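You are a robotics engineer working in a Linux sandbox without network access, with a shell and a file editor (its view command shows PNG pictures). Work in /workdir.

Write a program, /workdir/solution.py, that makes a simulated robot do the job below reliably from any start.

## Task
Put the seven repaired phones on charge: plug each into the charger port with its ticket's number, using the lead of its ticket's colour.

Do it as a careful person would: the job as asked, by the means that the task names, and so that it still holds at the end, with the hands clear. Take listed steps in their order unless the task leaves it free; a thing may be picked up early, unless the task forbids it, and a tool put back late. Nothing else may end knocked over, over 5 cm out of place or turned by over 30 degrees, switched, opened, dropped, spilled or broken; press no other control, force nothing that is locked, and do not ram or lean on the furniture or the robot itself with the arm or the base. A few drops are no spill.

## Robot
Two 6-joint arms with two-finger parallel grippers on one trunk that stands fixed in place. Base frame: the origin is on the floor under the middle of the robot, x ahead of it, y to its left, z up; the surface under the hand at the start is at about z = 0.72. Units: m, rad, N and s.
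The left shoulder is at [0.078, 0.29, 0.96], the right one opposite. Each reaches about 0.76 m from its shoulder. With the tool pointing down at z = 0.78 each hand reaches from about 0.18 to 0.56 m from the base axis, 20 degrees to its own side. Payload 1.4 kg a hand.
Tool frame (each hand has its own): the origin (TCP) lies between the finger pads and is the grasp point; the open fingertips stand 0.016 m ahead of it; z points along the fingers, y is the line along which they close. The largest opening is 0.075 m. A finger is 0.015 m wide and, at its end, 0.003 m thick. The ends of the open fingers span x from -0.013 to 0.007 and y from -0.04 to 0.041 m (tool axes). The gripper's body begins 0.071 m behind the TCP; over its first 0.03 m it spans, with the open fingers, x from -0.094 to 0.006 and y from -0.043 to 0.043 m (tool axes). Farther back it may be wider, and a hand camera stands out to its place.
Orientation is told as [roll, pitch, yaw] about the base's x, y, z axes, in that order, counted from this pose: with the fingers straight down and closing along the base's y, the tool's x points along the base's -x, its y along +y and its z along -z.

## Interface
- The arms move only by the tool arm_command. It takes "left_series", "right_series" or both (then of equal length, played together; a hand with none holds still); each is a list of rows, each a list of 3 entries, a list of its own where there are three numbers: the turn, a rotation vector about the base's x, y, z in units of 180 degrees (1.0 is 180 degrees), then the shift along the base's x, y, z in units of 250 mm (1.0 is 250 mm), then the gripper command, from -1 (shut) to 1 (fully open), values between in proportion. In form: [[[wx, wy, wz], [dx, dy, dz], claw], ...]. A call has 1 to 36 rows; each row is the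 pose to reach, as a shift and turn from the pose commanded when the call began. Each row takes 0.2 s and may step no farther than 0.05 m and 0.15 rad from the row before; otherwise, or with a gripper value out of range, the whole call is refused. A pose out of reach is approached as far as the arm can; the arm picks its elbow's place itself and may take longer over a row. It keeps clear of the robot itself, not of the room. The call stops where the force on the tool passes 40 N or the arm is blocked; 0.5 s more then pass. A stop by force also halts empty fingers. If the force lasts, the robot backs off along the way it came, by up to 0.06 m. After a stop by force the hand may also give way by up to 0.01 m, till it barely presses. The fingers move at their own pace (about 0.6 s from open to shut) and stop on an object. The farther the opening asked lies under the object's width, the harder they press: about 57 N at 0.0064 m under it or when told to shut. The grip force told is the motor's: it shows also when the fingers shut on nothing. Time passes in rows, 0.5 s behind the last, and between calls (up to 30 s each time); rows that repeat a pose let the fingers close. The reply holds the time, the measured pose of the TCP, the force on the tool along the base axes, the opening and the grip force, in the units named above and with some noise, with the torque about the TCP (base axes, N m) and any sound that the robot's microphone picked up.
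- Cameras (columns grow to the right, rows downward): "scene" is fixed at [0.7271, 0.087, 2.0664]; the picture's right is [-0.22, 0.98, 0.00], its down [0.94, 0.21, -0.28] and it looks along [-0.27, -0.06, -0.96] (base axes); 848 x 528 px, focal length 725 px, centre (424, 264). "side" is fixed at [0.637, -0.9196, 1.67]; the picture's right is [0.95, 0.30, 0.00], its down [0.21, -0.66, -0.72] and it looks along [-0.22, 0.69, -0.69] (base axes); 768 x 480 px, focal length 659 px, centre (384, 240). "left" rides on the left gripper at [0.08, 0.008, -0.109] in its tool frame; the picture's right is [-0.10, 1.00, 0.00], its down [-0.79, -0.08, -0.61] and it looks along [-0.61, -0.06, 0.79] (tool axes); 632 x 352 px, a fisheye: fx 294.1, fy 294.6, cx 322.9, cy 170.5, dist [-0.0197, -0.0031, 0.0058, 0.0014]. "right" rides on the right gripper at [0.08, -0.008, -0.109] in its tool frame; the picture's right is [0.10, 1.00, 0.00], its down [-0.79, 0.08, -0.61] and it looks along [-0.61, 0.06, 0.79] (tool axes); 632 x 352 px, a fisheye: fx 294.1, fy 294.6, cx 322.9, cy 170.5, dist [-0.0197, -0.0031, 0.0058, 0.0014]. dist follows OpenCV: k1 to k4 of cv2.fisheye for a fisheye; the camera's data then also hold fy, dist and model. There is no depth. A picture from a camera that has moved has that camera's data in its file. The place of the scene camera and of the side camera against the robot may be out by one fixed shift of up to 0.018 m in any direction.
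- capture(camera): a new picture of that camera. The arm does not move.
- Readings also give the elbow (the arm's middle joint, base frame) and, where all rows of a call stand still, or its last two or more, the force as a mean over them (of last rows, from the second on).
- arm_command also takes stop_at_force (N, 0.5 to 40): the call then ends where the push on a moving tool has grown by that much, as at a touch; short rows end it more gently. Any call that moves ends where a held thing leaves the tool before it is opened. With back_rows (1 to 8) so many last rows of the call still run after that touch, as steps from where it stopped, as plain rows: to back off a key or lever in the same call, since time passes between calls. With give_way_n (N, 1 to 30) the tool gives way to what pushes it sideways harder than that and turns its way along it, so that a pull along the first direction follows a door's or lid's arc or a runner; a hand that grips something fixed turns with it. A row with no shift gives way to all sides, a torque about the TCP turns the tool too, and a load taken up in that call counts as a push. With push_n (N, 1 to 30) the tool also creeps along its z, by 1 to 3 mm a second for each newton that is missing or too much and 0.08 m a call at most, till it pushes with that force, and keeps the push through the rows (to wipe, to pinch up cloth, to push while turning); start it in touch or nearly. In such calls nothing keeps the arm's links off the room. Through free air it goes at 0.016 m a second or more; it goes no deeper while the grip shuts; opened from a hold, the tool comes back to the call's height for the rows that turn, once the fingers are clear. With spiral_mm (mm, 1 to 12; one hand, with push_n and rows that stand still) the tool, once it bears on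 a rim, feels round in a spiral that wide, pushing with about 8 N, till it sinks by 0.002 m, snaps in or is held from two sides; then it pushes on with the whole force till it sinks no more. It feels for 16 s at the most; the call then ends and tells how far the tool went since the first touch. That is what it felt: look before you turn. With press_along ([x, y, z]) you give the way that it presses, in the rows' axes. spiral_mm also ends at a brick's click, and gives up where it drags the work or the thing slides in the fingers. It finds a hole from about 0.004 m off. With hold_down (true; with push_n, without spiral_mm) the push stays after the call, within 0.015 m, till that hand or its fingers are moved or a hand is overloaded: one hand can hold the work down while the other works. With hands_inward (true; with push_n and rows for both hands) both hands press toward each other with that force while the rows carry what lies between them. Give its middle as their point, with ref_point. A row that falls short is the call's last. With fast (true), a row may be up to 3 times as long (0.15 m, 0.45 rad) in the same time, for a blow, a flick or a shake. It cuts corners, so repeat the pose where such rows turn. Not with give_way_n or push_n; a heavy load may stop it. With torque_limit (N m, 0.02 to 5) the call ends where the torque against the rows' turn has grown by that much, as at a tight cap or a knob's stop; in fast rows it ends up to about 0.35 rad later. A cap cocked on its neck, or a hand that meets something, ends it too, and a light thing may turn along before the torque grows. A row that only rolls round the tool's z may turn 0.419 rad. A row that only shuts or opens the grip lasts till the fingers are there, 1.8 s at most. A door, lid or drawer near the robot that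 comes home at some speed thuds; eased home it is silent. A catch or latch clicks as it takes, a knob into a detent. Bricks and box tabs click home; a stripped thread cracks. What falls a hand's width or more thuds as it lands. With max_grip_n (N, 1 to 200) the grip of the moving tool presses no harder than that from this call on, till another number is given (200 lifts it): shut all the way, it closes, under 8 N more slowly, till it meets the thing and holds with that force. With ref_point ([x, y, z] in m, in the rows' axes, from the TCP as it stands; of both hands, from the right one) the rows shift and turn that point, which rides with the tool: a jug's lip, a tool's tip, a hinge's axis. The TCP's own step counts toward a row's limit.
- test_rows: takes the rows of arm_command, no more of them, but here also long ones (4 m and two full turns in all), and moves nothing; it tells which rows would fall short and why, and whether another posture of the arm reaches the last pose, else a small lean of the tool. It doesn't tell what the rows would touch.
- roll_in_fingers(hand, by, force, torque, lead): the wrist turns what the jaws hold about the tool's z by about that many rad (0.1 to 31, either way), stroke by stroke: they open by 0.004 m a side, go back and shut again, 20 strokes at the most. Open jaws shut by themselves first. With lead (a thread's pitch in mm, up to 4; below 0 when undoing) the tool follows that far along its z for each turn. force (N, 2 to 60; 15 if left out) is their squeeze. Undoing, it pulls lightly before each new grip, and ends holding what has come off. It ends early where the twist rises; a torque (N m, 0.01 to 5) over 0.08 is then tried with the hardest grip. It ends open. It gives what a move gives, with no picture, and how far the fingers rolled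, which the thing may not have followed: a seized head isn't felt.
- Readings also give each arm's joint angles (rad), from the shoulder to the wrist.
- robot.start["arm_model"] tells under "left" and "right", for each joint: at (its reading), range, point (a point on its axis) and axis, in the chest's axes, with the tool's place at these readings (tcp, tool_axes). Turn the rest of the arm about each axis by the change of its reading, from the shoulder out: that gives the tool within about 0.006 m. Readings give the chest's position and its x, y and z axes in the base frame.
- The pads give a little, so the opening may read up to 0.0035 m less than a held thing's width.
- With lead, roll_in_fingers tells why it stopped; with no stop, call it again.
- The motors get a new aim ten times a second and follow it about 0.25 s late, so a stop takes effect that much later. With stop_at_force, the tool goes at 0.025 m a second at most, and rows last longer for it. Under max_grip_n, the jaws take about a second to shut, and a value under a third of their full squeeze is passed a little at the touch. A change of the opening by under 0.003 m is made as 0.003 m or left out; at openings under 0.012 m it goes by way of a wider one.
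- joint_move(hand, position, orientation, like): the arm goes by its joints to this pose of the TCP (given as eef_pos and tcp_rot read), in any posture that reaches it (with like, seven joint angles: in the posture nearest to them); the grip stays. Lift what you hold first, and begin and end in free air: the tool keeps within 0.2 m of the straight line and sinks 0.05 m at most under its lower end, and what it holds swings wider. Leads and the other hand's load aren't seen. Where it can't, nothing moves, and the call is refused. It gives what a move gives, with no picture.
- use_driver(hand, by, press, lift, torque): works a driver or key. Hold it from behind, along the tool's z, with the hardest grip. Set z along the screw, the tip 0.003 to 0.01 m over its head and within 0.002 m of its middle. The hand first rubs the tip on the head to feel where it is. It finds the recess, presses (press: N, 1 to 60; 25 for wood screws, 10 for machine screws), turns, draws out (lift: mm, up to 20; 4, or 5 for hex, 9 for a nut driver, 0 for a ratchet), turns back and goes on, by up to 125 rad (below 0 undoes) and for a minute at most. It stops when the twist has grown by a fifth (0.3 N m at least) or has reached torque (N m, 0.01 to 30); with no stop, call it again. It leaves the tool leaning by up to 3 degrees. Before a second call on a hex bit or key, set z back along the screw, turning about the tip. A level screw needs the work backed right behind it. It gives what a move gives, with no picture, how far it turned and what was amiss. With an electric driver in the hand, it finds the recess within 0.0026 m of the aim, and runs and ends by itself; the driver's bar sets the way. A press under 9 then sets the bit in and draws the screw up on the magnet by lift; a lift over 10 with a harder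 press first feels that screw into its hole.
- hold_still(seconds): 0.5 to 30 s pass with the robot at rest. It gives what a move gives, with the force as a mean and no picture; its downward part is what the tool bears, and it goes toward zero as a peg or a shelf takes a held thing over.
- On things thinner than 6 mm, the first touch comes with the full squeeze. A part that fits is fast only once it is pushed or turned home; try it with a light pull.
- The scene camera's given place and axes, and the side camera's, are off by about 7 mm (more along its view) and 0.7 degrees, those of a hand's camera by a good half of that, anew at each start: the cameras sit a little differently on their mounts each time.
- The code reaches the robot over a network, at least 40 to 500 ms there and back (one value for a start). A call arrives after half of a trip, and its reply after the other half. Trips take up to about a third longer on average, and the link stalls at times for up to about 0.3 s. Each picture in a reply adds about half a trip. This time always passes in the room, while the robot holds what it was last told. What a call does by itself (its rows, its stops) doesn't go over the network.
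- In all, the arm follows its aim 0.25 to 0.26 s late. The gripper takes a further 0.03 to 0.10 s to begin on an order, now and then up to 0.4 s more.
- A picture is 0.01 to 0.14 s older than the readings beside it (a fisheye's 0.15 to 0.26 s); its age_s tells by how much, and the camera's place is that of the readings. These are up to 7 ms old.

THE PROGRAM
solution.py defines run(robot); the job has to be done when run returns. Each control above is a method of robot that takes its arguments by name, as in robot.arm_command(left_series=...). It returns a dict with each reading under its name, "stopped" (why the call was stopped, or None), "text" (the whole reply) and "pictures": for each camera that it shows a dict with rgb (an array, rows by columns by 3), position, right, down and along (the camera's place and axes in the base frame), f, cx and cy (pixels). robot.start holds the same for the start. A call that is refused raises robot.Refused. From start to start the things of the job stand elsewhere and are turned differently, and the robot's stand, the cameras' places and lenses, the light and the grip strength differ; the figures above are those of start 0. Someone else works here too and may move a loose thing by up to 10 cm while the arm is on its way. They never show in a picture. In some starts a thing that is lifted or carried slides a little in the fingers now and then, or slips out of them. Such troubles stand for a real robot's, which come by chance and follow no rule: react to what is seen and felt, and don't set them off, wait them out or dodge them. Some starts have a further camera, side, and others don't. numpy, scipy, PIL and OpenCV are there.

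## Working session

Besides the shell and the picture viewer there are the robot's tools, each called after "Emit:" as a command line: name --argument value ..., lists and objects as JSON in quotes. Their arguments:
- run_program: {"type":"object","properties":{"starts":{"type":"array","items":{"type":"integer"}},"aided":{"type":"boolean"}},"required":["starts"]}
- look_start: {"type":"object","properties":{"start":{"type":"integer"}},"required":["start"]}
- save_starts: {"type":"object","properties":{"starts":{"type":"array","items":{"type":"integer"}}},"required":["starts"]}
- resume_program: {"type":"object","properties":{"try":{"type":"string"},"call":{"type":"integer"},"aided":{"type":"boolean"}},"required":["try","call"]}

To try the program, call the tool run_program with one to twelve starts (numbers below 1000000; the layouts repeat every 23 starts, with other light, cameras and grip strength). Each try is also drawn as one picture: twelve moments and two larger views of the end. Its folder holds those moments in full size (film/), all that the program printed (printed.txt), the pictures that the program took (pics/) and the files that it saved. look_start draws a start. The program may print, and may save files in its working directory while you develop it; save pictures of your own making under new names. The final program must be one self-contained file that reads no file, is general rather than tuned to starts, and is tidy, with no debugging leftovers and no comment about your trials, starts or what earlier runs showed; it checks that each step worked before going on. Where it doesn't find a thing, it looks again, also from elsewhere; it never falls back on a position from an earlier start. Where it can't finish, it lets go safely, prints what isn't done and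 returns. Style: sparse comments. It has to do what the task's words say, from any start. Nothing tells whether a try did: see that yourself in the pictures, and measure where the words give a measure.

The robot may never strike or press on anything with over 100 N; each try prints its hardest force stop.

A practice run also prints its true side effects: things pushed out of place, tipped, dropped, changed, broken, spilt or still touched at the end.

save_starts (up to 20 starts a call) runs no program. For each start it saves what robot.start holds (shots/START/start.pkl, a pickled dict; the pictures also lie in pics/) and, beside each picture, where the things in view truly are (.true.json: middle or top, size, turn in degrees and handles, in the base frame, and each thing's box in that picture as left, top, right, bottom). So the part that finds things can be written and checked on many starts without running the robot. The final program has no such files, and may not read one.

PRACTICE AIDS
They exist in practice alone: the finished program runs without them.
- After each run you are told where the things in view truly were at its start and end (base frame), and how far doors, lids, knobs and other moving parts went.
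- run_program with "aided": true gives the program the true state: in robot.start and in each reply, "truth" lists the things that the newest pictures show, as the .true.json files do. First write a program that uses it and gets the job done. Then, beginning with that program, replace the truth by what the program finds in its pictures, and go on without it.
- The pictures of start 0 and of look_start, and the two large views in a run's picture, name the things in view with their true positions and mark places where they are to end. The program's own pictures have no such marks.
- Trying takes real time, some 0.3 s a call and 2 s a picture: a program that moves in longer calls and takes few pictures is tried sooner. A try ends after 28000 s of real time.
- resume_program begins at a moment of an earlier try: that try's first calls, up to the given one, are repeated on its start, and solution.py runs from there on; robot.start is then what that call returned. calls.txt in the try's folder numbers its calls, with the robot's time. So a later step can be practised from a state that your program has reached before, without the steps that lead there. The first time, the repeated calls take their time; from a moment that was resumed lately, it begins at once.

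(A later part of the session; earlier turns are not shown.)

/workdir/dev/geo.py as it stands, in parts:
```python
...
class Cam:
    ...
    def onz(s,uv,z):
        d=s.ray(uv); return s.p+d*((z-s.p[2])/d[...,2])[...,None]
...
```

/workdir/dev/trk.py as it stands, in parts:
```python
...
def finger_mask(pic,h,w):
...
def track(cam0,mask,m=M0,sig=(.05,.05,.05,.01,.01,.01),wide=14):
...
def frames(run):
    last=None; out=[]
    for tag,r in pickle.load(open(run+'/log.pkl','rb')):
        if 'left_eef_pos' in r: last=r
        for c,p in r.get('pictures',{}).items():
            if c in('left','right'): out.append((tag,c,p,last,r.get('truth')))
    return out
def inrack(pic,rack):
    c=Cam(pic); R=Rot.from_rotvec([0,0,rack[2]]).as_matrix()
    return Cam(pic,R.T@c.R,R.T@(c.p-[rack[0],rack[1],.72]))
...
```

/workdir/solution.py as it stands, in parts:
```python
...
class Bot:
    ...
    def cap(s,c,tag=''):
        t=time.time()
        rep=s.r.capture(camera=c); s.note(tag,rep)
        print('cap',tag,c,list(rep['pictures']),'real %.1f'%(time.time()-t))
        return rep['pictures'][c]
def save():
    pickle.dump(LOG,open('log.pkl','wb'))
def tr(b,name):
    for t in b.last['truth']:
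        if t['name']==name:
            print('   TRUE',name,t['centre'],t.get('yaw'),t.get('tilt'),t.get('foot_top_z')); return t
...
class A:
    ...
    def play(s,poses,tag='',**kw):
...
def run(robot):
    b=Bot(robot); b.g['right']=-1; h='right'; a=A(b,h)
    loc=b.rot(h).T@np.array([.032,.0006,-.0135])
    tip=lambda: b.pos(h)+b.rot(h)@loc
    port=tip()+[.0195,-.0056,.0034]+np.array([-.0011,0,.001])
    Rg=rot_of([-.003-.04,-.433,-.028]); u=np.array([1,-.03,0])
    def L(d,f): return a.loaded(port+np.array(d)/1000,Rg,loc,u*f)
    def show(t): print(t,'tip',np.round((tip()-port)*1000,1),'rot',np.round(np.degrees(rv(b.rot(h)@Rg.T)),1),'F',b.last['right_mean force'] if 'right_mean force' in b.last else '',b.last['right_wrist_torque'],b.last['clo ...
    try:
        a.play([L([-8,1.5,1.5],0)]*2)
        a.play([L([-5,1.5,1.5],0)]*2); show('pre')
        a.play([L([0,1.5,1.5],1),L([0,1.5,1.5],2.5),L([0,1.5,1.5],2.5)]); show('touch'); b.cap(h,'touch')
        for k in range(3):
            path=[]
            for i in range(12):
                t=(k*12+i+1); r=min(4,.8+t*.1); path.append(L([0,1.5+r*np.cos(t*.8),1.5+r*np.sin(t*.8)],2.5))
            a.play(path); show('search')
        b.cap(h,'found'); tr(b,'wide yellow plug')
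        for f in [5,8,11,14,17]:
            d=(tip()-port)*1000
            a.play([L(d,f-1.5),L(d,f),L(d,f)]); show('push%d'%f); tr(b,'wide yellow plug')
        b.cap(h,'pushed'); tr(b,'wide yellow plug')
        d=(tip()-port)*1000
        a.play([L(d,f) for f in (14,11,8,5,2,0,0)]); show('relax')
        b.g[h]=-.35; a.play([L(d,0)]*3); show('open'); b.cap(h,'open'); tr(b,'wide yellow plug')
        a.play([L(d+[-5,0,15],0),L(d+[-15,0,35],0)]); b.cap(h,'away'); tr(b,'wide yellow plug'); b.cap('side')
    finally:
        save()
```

View /workdir/v/a.png

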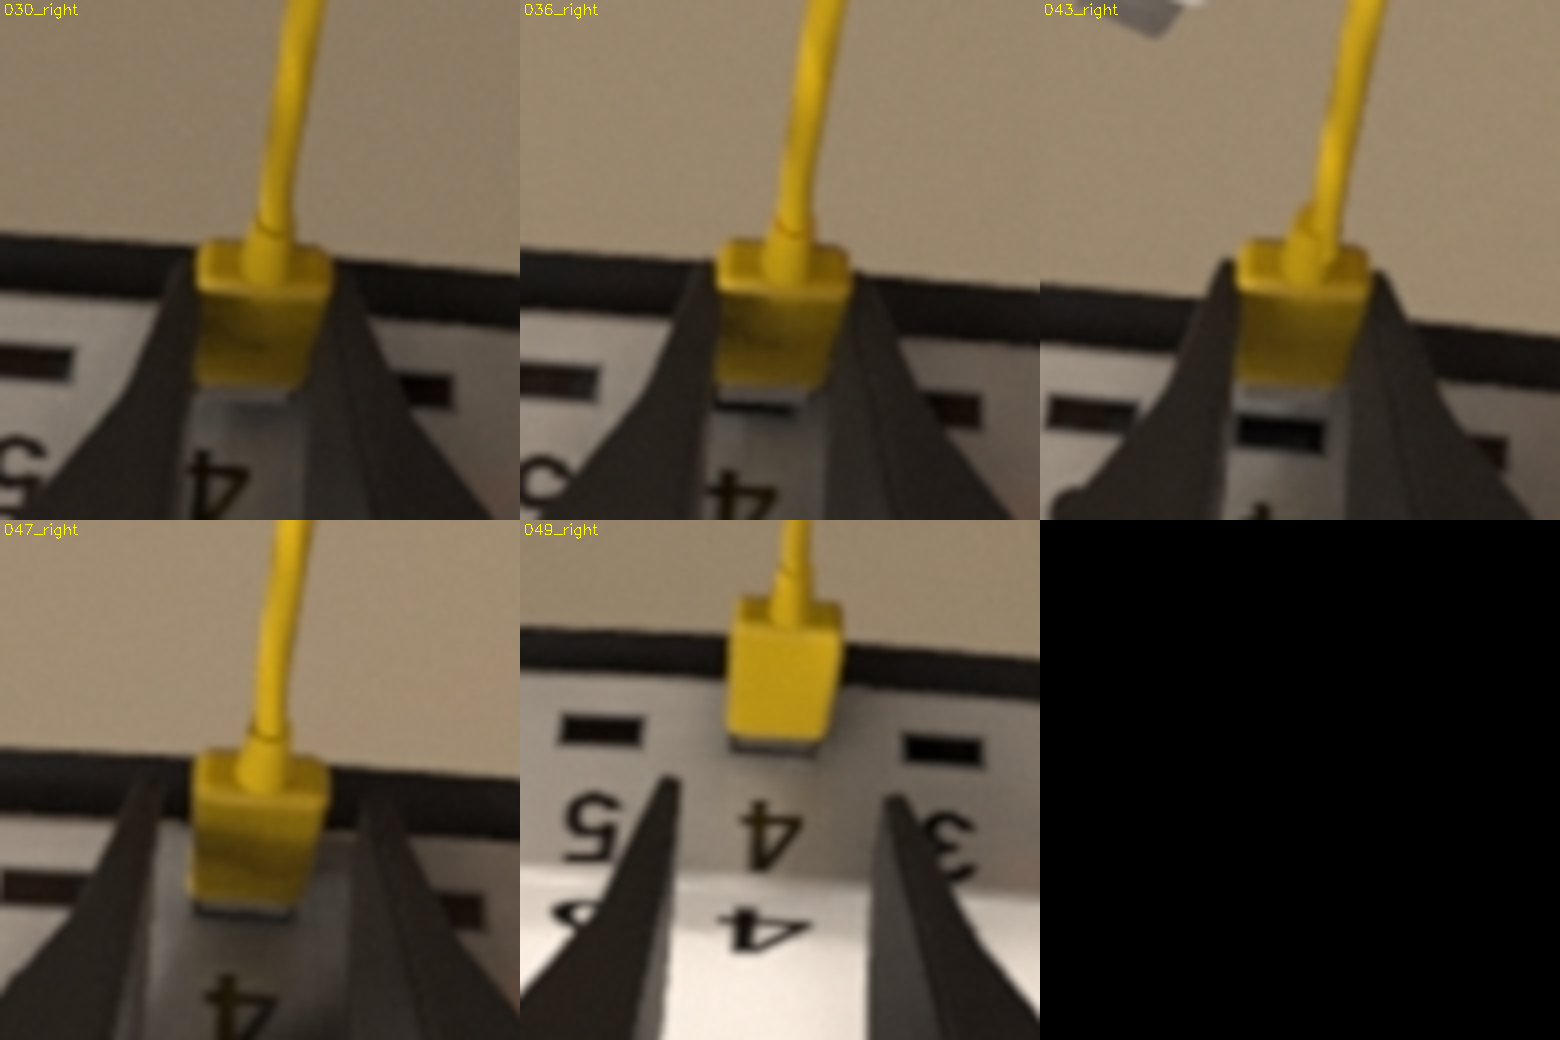

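```bash
cd /workdir; cat > dev/t4.py <<'EOF'
from trk import *
F={t:(h,p,r) for t,h,p,r,_ in frames('runs/004_start0')}
def cam(h,pic,rd): return track(inrack(pic,(.4967,-.0587,-.03)),finger_mask(pic,h,rd[h+'_gripper_width']))[0]
a=cam(*F['shut']); top=a.onz(np.array([320.6,169.5]),.00625); tip=(top-[0,0,.00225]-a.p)@a.R
for run in sys.argv[1:]:
  for t,h,pic,rd,tru in frames(run):
    c=cam(h,pic,rd); c0=inrack(pic,(.4967,-.0587,-.03))
    T=[x for x in tru if x['name']=='wide yellow plug'][0]
    print(t,'vis',((c.p+c.R@tip-[0,0,.0324])*1000).round(1),'read-vis',((c0.p+c0.R@tip-c.p-c.R@tip)*1000).round(1),np.degrees(Rot.from_matrix(c.R@c0.R.T).as_rotvec()).round(2),T['centre'],T['yaw'],T['tilt'])
EOF
python3 dev/t4.py runs/006_start0 runs/008_start0
python3 - <<'EOF'
t=open('/workdir/solution.py').read()
a=t.index("    try:\n        a.play([L([-8")
t=t[:a]+'''    bias=np.zeros(3)
    def align(d):
        for k in range(2):
            a.play([L(np.array(d)+bias-[2,0,0],0),L(np.array(d)+bias,0)]); e=np.array(d)-(tip()-port)*1000; bias[:]+=e*.8; show('al')
    try:
        for k,y in enumerate([-.7,2.7,1.0]):
            a.play([L(np.array([-10,y,0])+bias,0)]*2); align([-3,y,0])
            path=[L(np.array([0,y,z])+bias,1.5) for z in [1,3,4.5,4.5]]; a.play(path); show('touch')
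            for z in (2,0,-2,-4.5): a.play([L(np.array([0,y,z+1])+bias,1.5),L(np.array([0,y,z])+bias,1.5)]); show('z%g'%z)
            b.cap(h,'swept%d'%k); tr(b,'wide yellow plug')
            if k<2: a.play([L(np.array([-5,y,0])+bias,-3),L(np.array([-8,y,0])+bias,0)])
        for f in [3,5,7,9,11,13,15]:
            d=(tip()-port)*1000+bias
            a.play([L(d,f-1),L(d,f),L(d,f)]); show('push%d'%f); tr(b,'wide yellow plug'); print([l for l in b.last['text'].split('\\n') if not l.startswith(('left','chest','right','clock'))])
        b.cap(h,'pushed'); tr(b,'wide yellow plug')
        d=(tip()-port)*1000+bias
        a.play([L(d-[.33*(15-f),0,0],f) for f in (13,11,8,5,2,0,0)]); show('relax'); d=d-[5,0,0]
        b.g[h]=-.35; a.play([L(d,0)]*3); show('open'); b.cap(h,'open'); tr(b,'wide yellow plug')
        a.play([L(d+[-5,0,15],0),L(d+[-15,0,35],0)]); b.cap(h,'away'); tr(b,'wide yellow plug'); b.cap('side')
    finally:
        save()
'''
open('/workdir/solution.py','w').write(t)
EOF
```

```text
at0 vis [-4.  -0.2 -0.9] read-vis [-3.4 -6.7 -0.7] [2.43 0.05 0.66] [0.468, -0.063, 0.752] -90.0 89
in0 vis [-1.5 -0.1  0.1] read-vis [-3.  -6.7 -0.6] [2.49 0.16 0.64] [0.47, -0.064, 0.754] -89.0 87
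at1 vis [-4.6  0.1 -1.8] read-vis [-3.4 -6.6 -0.7] [2.35 0.01 0.7 ] [0.467, -0.063, 0.751] -90.0 91
in1 vis [-2.7 -1.1 -1.8] read-vis [-2.9 -6.5 -0.5] [2.45 0.11 0.69] [0.469, -0.064, 0.752] -90.0 89
at2 vis [-5.5 -1.9 -0.9] read-vis [-3.3 -6.5 -0.6] [2.38 0.03 0.66] [0.466, -0.065, 0.752] -91.0 90
in2 vis [-2.9 -2.1 -3.3] read-vis [-2.9 -6.3 -0.3] [2.48 0.16 0.67] [0.469, -0.065, 0.75] -90.0 88
at3 vis [-5.4 -2.2 -4.9] read-vis [-3.5 -5.9 -0.7] [ 2.36 -0.06  0.62] [0.466, -0.065, 0.748] -91.0 90
in3 vis [-3.  -1.8 -7.9] read-vis [-2.8 -6.5 -0.6] [2.51 0.1  0.72] [0.469, -0.065, 0.746] -90.0 88
at4 vis [-4.1 -3.4 -2.6] read-vis [-3.7 -6.2 -0.8] [ 2.35 -0.02  0.68] [0.468, -0.067, 0.75] -90.0 90
in4 vis [-3.  -4.1 -6.5] read-vis [-2.7 -6.7 -0.7] [2.47 0.05 0.7 ] [0.469, -0.067, 0.747] -90.0 88
touch vis [-2.8  3.7  2.5] read-vis [-2.5 -6.6 -0.3] [2.37 0.22 0.87] [0.469, -0.06, 0.755] -90.0 90
found vis [-2.8  2.6 -0.6] read-vis [-2.4 -6.6 -0.3] [2.37 0.15 0.86] [0.469, -0.061, 0.752] -90.0 89
pushed vis [-9.5 -0.4 -2.9] read-vis [ 0.6 -5.3  1. ] [2.15 0.77 0.77] [0.466, -0.062, 0.752] -89.0 88
open vis [ 2.   0.2 -0.2] read-vis [-4.3 -4.6 -0.2] [ 2.25 -0.31  0.62] [0.474, -0.063, 0.751] -91.0 94
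away vis [-8.9 -0.8 34.1] read-vis [-4.9 -5.3 -1. ] [2.31 0.01 0.42] [0.474, -0.063, 0.751] -91.0 94
```

Emit:
resume_program --try "runs/004_start0" --call 20 --aided true

```text
start 0: the program ran to its end; ended at 75 s after 43 calls; force stops 0; side effects: none; picture: runs/009_start0/film.png
truly, at the start (base frame, m): green lead middle [0.288, 0.076, 0.723]; wide green plug middle [0.422, 0.114, 0.724], turned -84.0 degrees; narrow green plug middle [0.404, 0.071, 0.723], turned -79.0 degrees; red lead middle [0.22, 0.374, 0.722]; wide red plug middle [0.358, 0.35, 0.724], turned -112.0 degrees; narrow red plug middle [0.318, 0.309, 0.724], turned -98.0 degrees; white lead middle [0.3, -0.048, 0.723]; wide white plug middle [0.419, -0.081, 0.724], turned -115.0 degrees; narrow white plug middle [0.407, -0.126, 0.723], turned -119.0 degrees; purple lead middle [0.265, -0.359, 0.722]; wide purple plug middle [0.383, -0.308, 0.724], turned -77.0 degrees; narrow purple plug middle [0.394, -0.355, 0.723], turned -77.0 degrees; yellow lead middle [0.309, -0.175, 0.722]; wide yellow plug middle [0.438, -0.183, 0.724], turned -104.0 degrees; narrow yellow plug middle [0.426, -0.229, 0.723], turned -104.0 degrees; blue lead middle [0.286, 0.268, 0.723]
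truly, at the end (base frame, m): green lead middle [0.288, 0.076, 0.723]; wide green plug middle [0.422, 0.114, 0.724], turned -84.0 degrees; narrow green plug middle [0.404, 0.071, 0.723], turned -79.0 degrees; red lead middle [0.22, 0.374, 0.722]; wide red plug middle [0.358, 0.35, 0.724], turned -112.0 degrees; narrow red plug middle [0.318, 0.309, 0.724], turned -98.0 degrees; white lead middle [0.3, -0.048, 0.723]; wide white plug middle [0.419, -0.081, 0.724], turned -115.0 degrees; narrow white plug middle [0.407, -0.126, 0.723], turned -119.0 degrees; purple lead middle [0.265, -0.359, 0.722]; wide purple plug middle [0.383, -0.308, 0.724], turned -77.0 degrees; narrow purple plug middle [0.394, -0.355, 0.723], turned -77.0 degrees; yellow lead middle [0.331, -0.122, 0.729]; wide yellow plug middle [0.479, -0.063, 0.753], turned -90.0 degrees; narrow yellow plug middle [0.427, -0.229, 0.723], turned -111.0 degrees; blue lead middle [0.286, 0.268, 0.723]
ight ['right'] real 1.2
   TRUE wide yellow plug [0.469, -0.06, 0.751] -90.0 90 [0.747, 0.755]
al tip [-4.1  1.2 -0.6] rot [ 0.5 -0.2  0.1] F  [0.05, -0.03, -0.04] 50.7
al tip [-2.4  0.3 -0.7] rot [ 0.5 -0.3 -0. ] F  [0.02, -0.04, -0.04] 51.9
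touch tip [ 0.2 -0.4  1.2] rot [ 0.3 -0.1 -0.1] F  [0.02, -0.02, -0.02] 53.4
z2 tip [ 0.6 -0.1  0.4] rot [ 0.4 -0.  -0.1] F  [0.03, 0.09, 0.0] 54.5
z0 tip [0.4 0.1 0.2] rot [ 0.4 -0.  -0.1] F  [0.02, 0.08, -0.01] 55.6
z-2 tip [0.9 0.1 0.2] rot [ 0.4 -0.1 -0.1] F  [0.0, 0.05, -0.01] 56.8
z-4.5 tip [1.1 0.4 0.3] rot [ 0.5 -0.2 -0.2] F  [0.0, 0.07, 0.0] 57.9
cap swept2 right ['right'] real 1.3
   TRUE wide yellow plug [0.47, -0.063, 0.753] -90.0 90 [0.749, 0.757]
push3 tip [2.3 0.4 0.9] rot [ 0.4 -0.4  0. ] F  [0.05, 0.15, 0.01] 59.6
   TRUE wide yellow plug [0.471, -0.063, 0.753] -90.0 90 [0.749, 0.757]
[]
push5 tip [3.6 0.1 0.6] rot [ 0.4 -0.6 -0.1] F  [-0.07, 0.09, 0.01] 60.9
   TRUE wide yellow plug [0.471, -0.063, 0.753] -90.0 90 [0.749, 0.757]
[]
push7 tip [4.9 0.2 0.6] rot [ 0.4 -0.7 -0.1] F  [-0.05, 0.07, -0.07] 62.2
   TRUE wide yellow plug [0.472, -0.063, 0.753] -90.0 90 [0.749, 0.757]
[]
push9 tip [6.5 0.2 0.8] rot [ 0.3 -0.8 -0. ] F  [0.01, 0.06, -0.02] 63.6
   TRUE wide yellow plug [0.473, -0.063, 0.753] -90.0 90 [0.749, 0.757]
[]
push11 tip [8.3 0.3 1.2] rot [ 0.2 -0.7 -0.2] F  [-0.02, 0.06, -0.03] 64.9
   TRUE wide yellow plug [0.474, -0.063, 0.753] -90.0 90 [0.749, 0.757]
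[]
push13 tip [ 8.9 -0.1  1.1] rot [ 0.3 -0.7 -0.3] F  [-0.01, 0.07, -0.02] 66.2
   TRUE wide yellow plug [0.474, -0.063, 0.753] -90.0 90 [0.749, 0.757]
[]
STOP stopped in row 3 (right hand): the arm was blocked; the commanded pose is now the measured one
push15 tip [ 9.1  0.4 -0.1] rot [ 0.6 -0.3  0.2] F  [-0.03, 0.13, 0.0] 68.1
   TRUE wide yellow plug [0.479, -0.063, 0.753] -90.0 90 [0.749, 0.757]
['heard: snap', 'stops so far: 1', 'stopped in row 3 (right hand): the arm was blocked; the commanded pose is now the measured one']
cap pushed right ['right'] real 1.2
   TRUE wide yellow plug [0.479, -0.063, 0.753] -90.0 90 [0.749, 0.757]
relax tip [ 8.1  2.4 -0.1] rot [ 0.9 -0.9  0. ] F  [0.1, -0.05, 0.08] 71.3
open tip [ 7.   0.2 -0.7] rot [ 0.6 -0.8 -0.1] F [2.17, 1.46, -0.94] [0.06, 0.02, 0.05] 72.8
cap open right ['right'] real 1.2
   TRUE wide yellow plug [0.479, -0.063, 0.753] -90.0 90 [0.749, 0.757]
cap away right ['right'] real 1.1
   TRUE wide yellow plug [0.479, -0.063, 0.753] -90.0 90 [0.749, 0.757]
cap  side ['side'] real 0.8
```

```bash
cd /workdir; R=$(ls -d runs/* | tail -1); head -32 $R/printed.txt | cut -c1-100; python3 dev/t4.py $R
```

```text
al tip [-0.8  1.1  0.9] rot [ 0.7 -0.5 -0.1] F  [0.05, -0.06, 0.0] 28.5
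al tip [-2.6 -0.5 -2.4] rot [ 0.5 -0.2 -0. ] F  [0.01, 0.0, -0.01] 29.6
touch tip [ 0.7 -0.7  2.2] rot [ 0.6 -0.3  0. ] F  [0.02, -0.02, -0.03] 31.2
z2 tip [ 0.7 -0.7  2.1] rot [ 0.6 -0.3  0. ] F  [-0.02, 0.04, -0.04] 32.3
z0 tip [ 0.7 -0.6  1.9] rot [ 0.6 -0.3  0. ] F  [0.0, 0.04, 0.01] 33.5
z-2 tip [ 0.2 -0.1 -0.3] rot [ 0.6 -0.2  0. ] F  [0.1, -0.15, -0.03] 34.6
z-4.5 tip [ 0.3  0.  -0.3] rot [ 0.6 -0.2  0. ] F  [0.06, -0.13, 0.01] 35.7
cap swept0 right ['right'] real 1.1
   TRUE wide yellow plug [0.469, -0.064, 0.753] -90.0 90 [0.749, 0.757]
al tip [-2.2  3.   2.5] rot [ 0.7 -0.3  0.1] F  [0.05, -0.02, -0.02] 39.6
al tip [-3.   2.6  0.1] rot [ 0.5 -0.2  0.1] F  [0.0, -0.01, -0.02] 40.7
touch tip [0.5 3.  1.4] rot [ 0.6 -0.5 -0. ] F  [0.0, 0.04, 0.07] 42.2
z2 tip [0.5 3.  1.4] rot [ 0.6 -0.5 -0. ] F  [-0.04, 0.02, 0.0] 43.4
z0 tip [0.5 3.1 1.2] rot [ 0.6 -0.5 -0. ] F  [0.02, 0.03, -0.01] 44.5
z-2 tip [0.6 3.  1. ] rot [ 0.6 -0.5 -0. ] F  [-0.05, 0.05, -0.01] 45.6
z-4.5 tip [ 0.4  3.4 -1.9] rot [ 0.7 -0.5  0. ] F  [-0.04, 0.03, 0.01] 46.8
cap swept1 right ['right'] real 1.2
   TRUE wide yellow plug [0.469, -0.06, 0.751] -90.0 90 [0.747, 0.755]
al tip [-4.1  1.2 -0.6] rot [ 0.5 -0.2  0.1] F  [0.05, -0.03, -0.04] 50.7
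al tip [-2.4  0.3 -0.7] rot [ 0.5 -0.3 -0. ] F  [0.02, -0.04, -0.04] 51.9
touch tip [ 0.2 -0.4  1.2] rot [ 0.3 -0.1 -0.1] F  [0.02, -0.02, -0.02] 53.4
z2 tip [ 0.6 -0.1  0.4] rot [ 0.4 -0.  -0.1] F  [0.03, 0.09, 0.0] 54.5
z0 tip [0.4 0.1 0.2] rot [ 0.4 -0.  -0.1] F  [0.02, 0.08, -0.01] 55.6
z-2 tip [0.9 0.1 0.2] rot [ 0.4 -0.1 -0.1] F  [0.0, 0.05, -0.01] 56.8
z-4.5 tip [1.1 0.4 0.3] rot [ 0.5 -0.2 -0.2] F  [0.0, 0.07, 0.0] 57.9
cap swept2 right ['right'] real 1.3
   TRUE wide yellow plug [0.47, -0.063, 0.753] -90.0 90 [0.749, 0.757]
push3 tip [2.3 0.4 0.9] rot [ 0.4 -0.4  0. ] F  [0.05, 0.15, 0.01] 59.6
   TRUE wide yellow plug [0.471, -0.063, 0.753] -90.0 90 [0.749, 0.757]
[]
push5 tip [3.6 0.1 0.6] rot [ 0.4 -0.6 -0.1] F  [-0.07, 0.09, 0.01] 60.9
   TRUE wide yellow plug [0.471, -0.063, 0.753] -90.0 90 [0.749, 0.757]
swept0 vis [-2.6 -0.7 -0.2] read-vis [-2.8 -6.4 -0.5] [ 2.38 -0.23  0.78] [0.469, -0.064, 0.753] -90.0 90
swept1 vis [-2.5  2.7 -1.8] read-vis [-2.9 -6.4 -0.4] [ 2.37 -0.23  0.83] [0.469, -0.06, 0.751] -90.0 90
swept2 vis [-1.8 -0.3  0. ] read-vis [-2.9 -6.2 -0.5] [ 2.37 -0.15  0.79] [0.47, -0.063, 0.753] -90.0 90
pushed vis [ 6.6 -0.2 -0.1] read-vis [-3.3 -5.9 -0.3] [ 2.39 -0.31  0.83] [0.479, -0.063, 0.753] -90.0 90
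open vis [ 4.9 -1.4 -1. ] read-vis [-4.  -5.2 -0.2] [ 2.38 -0.35  0.7 ] [0.479, -0.063, 0.753] -90.0 90
away vis [-6.1 -3.3 35. ] read-vis [-5.8 -5.9 -1.4] [ 2.41 -0.13  0.41] [0.479, -0.063, 0.753] -90.0 90
```

```bash
cd /workdir; python3 - <<'EOF'
t=open('/workdir/solution.py').read()
a=t.index("    try:\n        for k,y in")
t=t[:a]+'''    def heard(): print([l for l in b.last['text'].split('\\n') if not l.startswith(('left','chest','right','clock'))])
    try:
        a.play([L([-10,0,-7],0)]*2); align([-3,0,-7])
        for top,n in [(18,3),(22,5),(26,3)]:
            fs=list(np.arange(2,top,4))+[top]*n+list(np.arange(2,top,4))[::-1]+[1]
            a.play([L(np.array([.33*f,0,-7])+bias,f) for f in fs]); show('pulse%d'%top); heard(); tr(b,'wide yellow plug')
        b.cap(h,'after')
        a.play([L(np.array([-10,0,0])+bias,0)]*2); align([-3,0,0])
        a.play([L(np.array([0,0,z])+bias,1.5) for z in [1,3,4.5,3,1.5,0,-1.5,-3,-4.5,-2,0]]); show('swept'); tr(b,'wide yellow plug')
        d=(tip()-port)*1000+bias
        a.play([L(d+[x+.33*f,0,0],f) for x,f in [(0,3),(1,5),(2,8),(3,11),(4,14),(6,17),(9,19),(9,19),(9,19),(9,15),(9,10),(9,6),(9,3),(9,1)]]); show('pushed'); heard(); tr(b,'wide yellow plug'); b.cap(h,'pushed')
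        d=(tip()-port)*1000+bias
        for f in (-2,-4,-6,-8,-10,-12):
            a.play([L(d+[.33*f,0,0],f)]*2); show('pull%d'%f); heard(); t=tr(b,'wide yellow plug')
            if t['centre'][0]<.475: break
    finally:
        save()
'''
open('/workdir/solution.py','w').write(t)
EOF
```

```text
(no output)
```

Emit:
resume_program --try "runs/004_start0" --call 20 --aided true

```text
start 0: the program ran to its end; ended at 51 s after 14 calls; force stops 1, the hardest at 40 N; side effects: charge yellow lead a is still touched; picture: runs/010_start0/film.png
truly, at the start (base frame, m): green lead middle [0.288, 0.076, 0.723]; wide green plug middle [0.422, 0.114, 0.724], turned -84.0 degrees; narrow green plug middle [0.404, 0.071, 0.723], turned -79.0 degrees; red lead middle [0.22, 0.374, 0.722]; wide red plug middle [0.358, 0.35, 0.724], turned -112.0 degrees; narrow red plug middle [0.318, 0.309, 0.724], turned -98.0 degrees; white lead middle [0.3, -0.048, 0.723]; wide white plug middle [0.419, -0.081, 0.724], turned -115.0 degrees; narrow white plug middle [0.407, -0.126, 0.723], turned -119.0 degrees; purple lead middle [0.265, -0.359, 0.722]; wide purple plug middle [0.383, -0.308, 0.724], turned -77.0 degrees; narrow purple plug middle [0.394, -0.355, 0.723], turned -77.0 degrees; yellow lead middle [0.309, -0.175, 0.722]; wide yellow plug middle [0.438, -0.183, 0.724], turned -104.0 degrees; narrow yellow plug middle [0.426, -0.229, 0.723], turned -104.0 degrees; blue lead middle [0.286, 0.268, 0.723]
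truly, at the end (base frame, m): green lead middle [0.288, 0.076, 0.723]; wide green plug middle [0.422, 0.114, 0.724], turned -84.0 degrees; narrow green plug middle [0.404, 0.071, 0.723], turned -79.0 degrees; red lead middle [0.22, 0.374, 0.722]; wide red plug middle [0.358, 0.35, 0.724], turned -112.0 degrees; narrow red plug middle [0.318, 0.309, 0.724], turned -98.0 degrees; white lead middle [0.3, -0.048, 0.723]; wide white plug middle [0.419, -0.081, 0.724], turned -115.0 degrees; narrow white plug middle [0.407, -0.126, 0.723], turned -119.0 degrees; purple lead middle [0.265, -0.359, 0.722]; wide purple plug middle [0.383, -0.308, 0.724], turned -77.0 degrees; narrow purple plug middle [0.394, -0.355, 0.723], turned -77.0 degrees; yellow lead middle [0.318, -0.128, 0.727]; wide yellow plug middle [0.455, -0.073, 0.746], turned -91.0 degrees; narrow yellow plug middle [0.426, -0.229, 0.723], turned -110.0 degrees; blue lead middle [0.286, 0.268, 0.723]
al tip [-0.3  2.7 -6.3] rot [ 0.7 -0.5 -0.1] F  [0.03, -0.04, -0.02] 28.4
al tip [ -3.7  -0.7 -10.3] rot [ 0.4 -0.1 -0.1] F  [0.03, -0.03, -0.03] 29.6
pulse18 tip [ 0.4 -1.  -6.8] rot [-0.   0.1  0.3] F  [-0.01, -0.04, -0.03] 32.7
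[]
   TRUE wide yellow plug [0.469, -0.065, 0.746] -90.0 89 [0.742, 0.751]
pulse22 tip [ 0.5 -0.9 -6.6] rot [ 0.2 -0.1  0.4] F  [-0.05, 0.05, 0.02] 37.1
[]
   TRUE wide yellow plug [0.469, -0.065, 0.746] -90.0 90 [0.742, 0.75]
STOP stopped in row 12 (right hand): the arm was blocked; the commanded pose is now the measured one
pulse26 tip [-12.1  -7.1 -10.4] rot [-0.7  3.6  0.4] F  [0.09, -0.17, 0.02] 40.0
['stops so far: 1', 'stopped in row 12 (right hand): the arm was blocked; the commanded pose is now the measured one']
   TRUE wide yellow plug [0.456, -0.07, 0.744] -90.0 86 [0.738, 0.749]
cap after right ['right'] real 1.5
al tip [ 0.9 -2.6 -1. ] rot [-0.3 -1.7 -0.7] F  [0.01, -0.01, -0.06] 42.6
al tip [ 0.1 -1.2 -0.3] rot [-0.3 -1.7 -0.6] F  [0.0, 0.02, 0.03] 43.8
swept tip [ 1.3 -2.1  0.8] rot [-0.5 -1.7 -1. ] F  [0.02, 0.09, 0.01] 46.7
   TRUE wide yellow plug [0.47, -0.066, 0.753] -91.0 91 [0.748, 0.757]
STOP stopped in row 9 (right hand): the force on the tool passed its limit at 40 N (the readings are from after the stop); the commanded pose is now the measured one
pushed tip [-6.4 -6.5 -1.9] rot [-3.   2.6  0.4] F  [0.0, 0.04, 0.0] 49.1
['stops so far: 2, the hardest at 40 N', 'stopped in row 9 (right hand): the force on the tool passed its limit at 40 N (the readings are from after the stop); the commanded pose is now the measured one']
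   TRUE wide yellow plug [0.463, -0.07, 0.751] -90.0 87 [0.746, 0.757]
cap pushed right ['right'] real 1.3
pull-2 tip [-15.6  -7.7  -6.5] rot [-0.6  0.1 -0. ] F  [-0.05, -0.03, 0.01] 50.5
['stops so far: 2, the hardest at 40 N']
   TRUE wide yellow plug [0.455, -0.073, 0.746] -91.0 89 [0.742, 0.751]
```

```bash
cd /workdir; R=$(ls -d runs/* | tail -1); head -22 $R/printed.txt | cut -c1-130; python3 dev/t4.py $R
```

```text
al tip [-0.3  2.7 -6.3] rot [ 0.7 -0.5 -0.1] F  [0.03, -0.04, -0.02] 28.4
al tip [ -3.7  -0.7 -10.3] rot [ 0.4 -0.1 -0.1] F  [0.03, -0.03, -0.03] 29.6
pulse18 tip [ 0.4 -1.  -6.8] rot [-0.   0.1  0.3] F  [-0.01, -0.04, -0.03] 32.7
[]
   TRUE wide yellow plug [0.469, -0.065, 0.746] -90.0 89 [0.742, 0.751]
pulse22 tip [ 0.5 -0.9 -6.6] rot [ 0.2 -0.1  0.4] F  [-0.05, 0.05, 0.02] 37.1
[]
   TRUE wide yellow plug [0.469, -0.065, 0.746] -90.0 90 [0.742, 0.75]
STOP stopped in row 12 (right hand): the arm was blocked; the commanded pose is now the measured one
pulse26 tip [-12.1  -7.1 -10.4] rot [-0.7  3.6  0.4] F  [0.09, -0.17, 0.02] 40.0
['stops so far: 1', 'stopped in row 12 (right hand): the arm was blocked; the commanded pose is now the measured one']
   TRUE wide yellow plug [0.456, -0.07, 0.744] -90.0 86 [0.738, 0.749]
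cap after right ['right'] real 1.5
al tip [ 0.9 -2.6 -1. ] rot [-0.3 -1.7 -0.7] F  [0.01, -0.01, -0.06] 42.6
al tip [ 0.1 -1.2 -0.3] rot [-0.3 -1.7 -0.6] F  [0.0, 0.02, 0.03] 43.8
swept tip [ 1.3 -2.1  0.8] rot [-0.5 -1.7 -1. ] F  [0.02, 0.09, 0.01] 46.7
   TRUE wide yellow plug [0.47, -0.066, 0.753] -91.0 91 [0.748, 0.757]
STOP stopped in row 9 (right hand): the force on the tool passed its limit at 40 N (the readings are from after the stop); the com
pushed tip [-6.4 -6.5 -1.9] rot [-3.   2.6  0.4] F  [0.0, 0.04, 0.0] 49.1
['stops so far: 2, the hardest at 40 N', 'stopped in row 9 (right hand): the force on the tool passed its limit at 40 N (the readi
   TRUE wide yellow plug [0.463, -0.07, 0.751] -90.0 87 [0.746, 0.757]
cap pushed right ['right'] real 1.3
after vis [-15.6  -7.4 -10.7] read-vis [ 5.4 -3.9  3.5] [2.1  1.52 0.91] [0.465, -0.068, 0.747] -90.0 88
pushed vis [-8.6 -6.3 -2.4] read-vis [ 3.  -3.9  2. ] [1.9  1.41 0.79] [0.469, -0.067, 0.753] -90.0 89
```

```bash
cd /workdir; ls; ls dev runs; wc -l dev/*; cat dev/base0.py dev/kin.py dev/base1.py
```

```text
dev
pics
runs
shots
solution.py
start0
v
dev:
am0.py
ba0.py
base0.py
base1.py
fing.py
geo.py
kin.py
mont.py
t1.py
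t2.py
t3.py
t4.py
trk.py
zoom.py

runs:
003_start0
004_start0
005_start0
006_start0
007_start0
008_start0
009_start0
010_start0
    1 dev/am0.py
   31 dev/ba0.py
   38 dev/base0.py
   23 dev/base1.py
    9 dev/fing.py
   36 dev/geo.py
   19 dev/kin.py
   16 dev/mont.py
   19 dev/t1.py
   29 dev/t2.py
   11 dev/t3.py
    9 dev/t4.py
  114 dev/trk.py
   16 dev/zoom.py
  371 total
import numpy as np, cv2, pickle, time
from scipy.spatial.transform import Rotation as Rot
R0 = np.diag([-1., 1., -1.])
def rot_of(rpy): return Rot.from_euler('xyz', rpy).as_matrix() @ R0
def rv(R): return Rot.from_matrix(R).as_rotvec()
LOG=[]
class Bot:
    def __init__(s, robot):
        s.r=robot; s.last=robot.start; s.g={'left':1.0,'right':1.0}
    def pos(s,h): return np.array(s.last[h+'_eef_pos'])
    def rot(s,h): return rot_of(s.last[h+'_tcp_rot'])
    def note(s,tag,rep):
        s.last={**s.last,**rep}
        LOG.append((tag,rep))
    def rel(s,h,d,w=(0,0,0),g=None,n=None,hold=0,tag='',**kw):
        d=np.array(d,float); w=np.array(w,float)
        if g is not None: s.g[h]=g
        if n is None: n=int(max(1,np.ceil(np.linalg.norm(d)/0.03),np.ceil(np.linalg.norm(w)/0.12)))
        rows=[[list(w*k/n/np.pi),list(d*k/n/0.25),s.g[h]] for k in range(1,n+1)]
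        rows+= [rows[-1]]*hold
        t=time.time()
        rep=s.r.arm_command(**{h+'_series':rows},**kw)
        s.note(tag,rep)
        print(tag,h,'d',np.round(d,4),'->',rep[h+'_eef_pos'],rep[h+'_tcp_rot'],'F',rep[h+'_ft_force'],'w',rep[h+'_gripper_width'],rep['stopped'],list(rep.get('pictures',{})),'t',rep['clock'],'real %.1f'%(time.time()-t))
        return rep
    def go(s,h,p,rpy,**kw):
        return s.rel(h,np.array(p)-s.pos(h),rv(rot_of(rpy)@s.rot(h).T),**kw)
    def cap(s,c,tag=''):
        t=time.time()
        rep=s.r.capture(camera=c); s.note(tag,rep)
        print('cap',tag,c,list(rep['pictures']),'real %.1f'%(time.time()-t))
        return rep['pictures'][c]
def save():
    pickle.dump(LOG,open('log.pkl','wb'))
def tr(b,name):
    for t in b.last['truth']:
        if t['name']==name:
            print('   TRUE',name,t['centre'],t.get('yaw'),t.get('tilt'),t.get('foot_top_z')); return t
class Kin:
    def __init__(s,model,chest):
        j=[0,1,3,4,5,6]
        s.at=np.array(model['at'])[j]; s.rng=np.array(model['range'])[j]
        s.pt=np.array(model['point'])[j]+chest; s.ax=np.array(model['axis'])[j]; s.ax/=np.linalg.norm(s.ax,axis=1,keepdims=True)
        s.tcp=np.array(model['tcp'])+chest; u,_,v=np.linalg.svd(np.array(model['tool_axes']).T); s.R=u@v
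    def fk(s,q):
        R=np.eye(3); t=np.zeros(3); A=[]; O=[]
        for a,o,Q in zip(s.ax,s.pt,Rot.from_rotvec(s.ax*(q-s.at)[:,None]).as_matrix()):
            A.append(R@a); O.append(R@o+t); t=t+R@(o-Q@o); R=R@Q
        p=R@s.tcp+t; A=np.array(A)
        return p,R@s.R,np.c_[np.cross(A,p-np.array(O)),A].T
    def ik(s,p,R,q):
        for _ in range(30):
            a,B,J=s.fk(q); e=np.r_[p-a,rv(R@B.T)]
            if np.abs(e).max()<1e-5: break
            d=np.linalg.solve(J.T@J+1e-5*np.eye(6),J.T@e); q=q+d*min(1,.5/np.abs(d).max())
        return q
def joints(b,h): return np.array(b.last[h+'_joint angles'])[[0,1,3,4,5,6]]
STIFF=np.array([80,80,80,10,10,10.])
def turn(w): return Rot.from_rotvec(w).as_matrix()
class A:
    def __init__(s,b,h):
        s.b=b; s.h=h; s.K=Kin(b.r.start['arm_model'][h],np.array([0,0,.9602])); s.sync()
    def sync(s): s.pc=s.b.pos(s.h); s.Rc=s.b.rot(s.h)
    def play(s,poses,tag='',**kw):
        out=[]; p0,Q=s.pc,s.Rc
        for p,R in poses:
            w=rv(R@Q.T); n=int(max(np.linalg.norm(p-p0)/.035,np.linalg.norm(w)/.12))+1
            out+=[(p0+(p-p0)*k/n,turn(w*k/n)@Q) for k in range(1,n+1)]; p0,Q=p,R
        poses=out
        rows=[[list(rv(R@s.Rc.T)/np.pi),list((p-s.pc)/.25),s.b.g[s.h]] for p,R in poses]
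        rep=s.b.r.arm_command(**{s.h+'_series':rows},**kw); s.pc,s.Rc=poses[-1]
        rep['cmd']=(s.h,s.pc,s.Rc); s.b.note(tag,rep)
        if rep['stopped']: print('STOP',rep['stopped']); s.sync()
        return rep
    def loaded(s,tip,R,loc,F,M=np.zeros(3)):
        q=joints(s.b,s.h); p=tip-R@loc
        a,B,J=s.K.fk(q); q=s.K.ik(a+p-s.b.pos(s.h),R@s.b.rot(s.h).T@B,q); a,B,J=s.K.fk(q)
        dq=J.T@np.r_[F,np.cross(R@loc,F)+M]/STIFF
        c,D,_=s.K.fk(q+dq)
        return p+c-a,D@B.T@R
```

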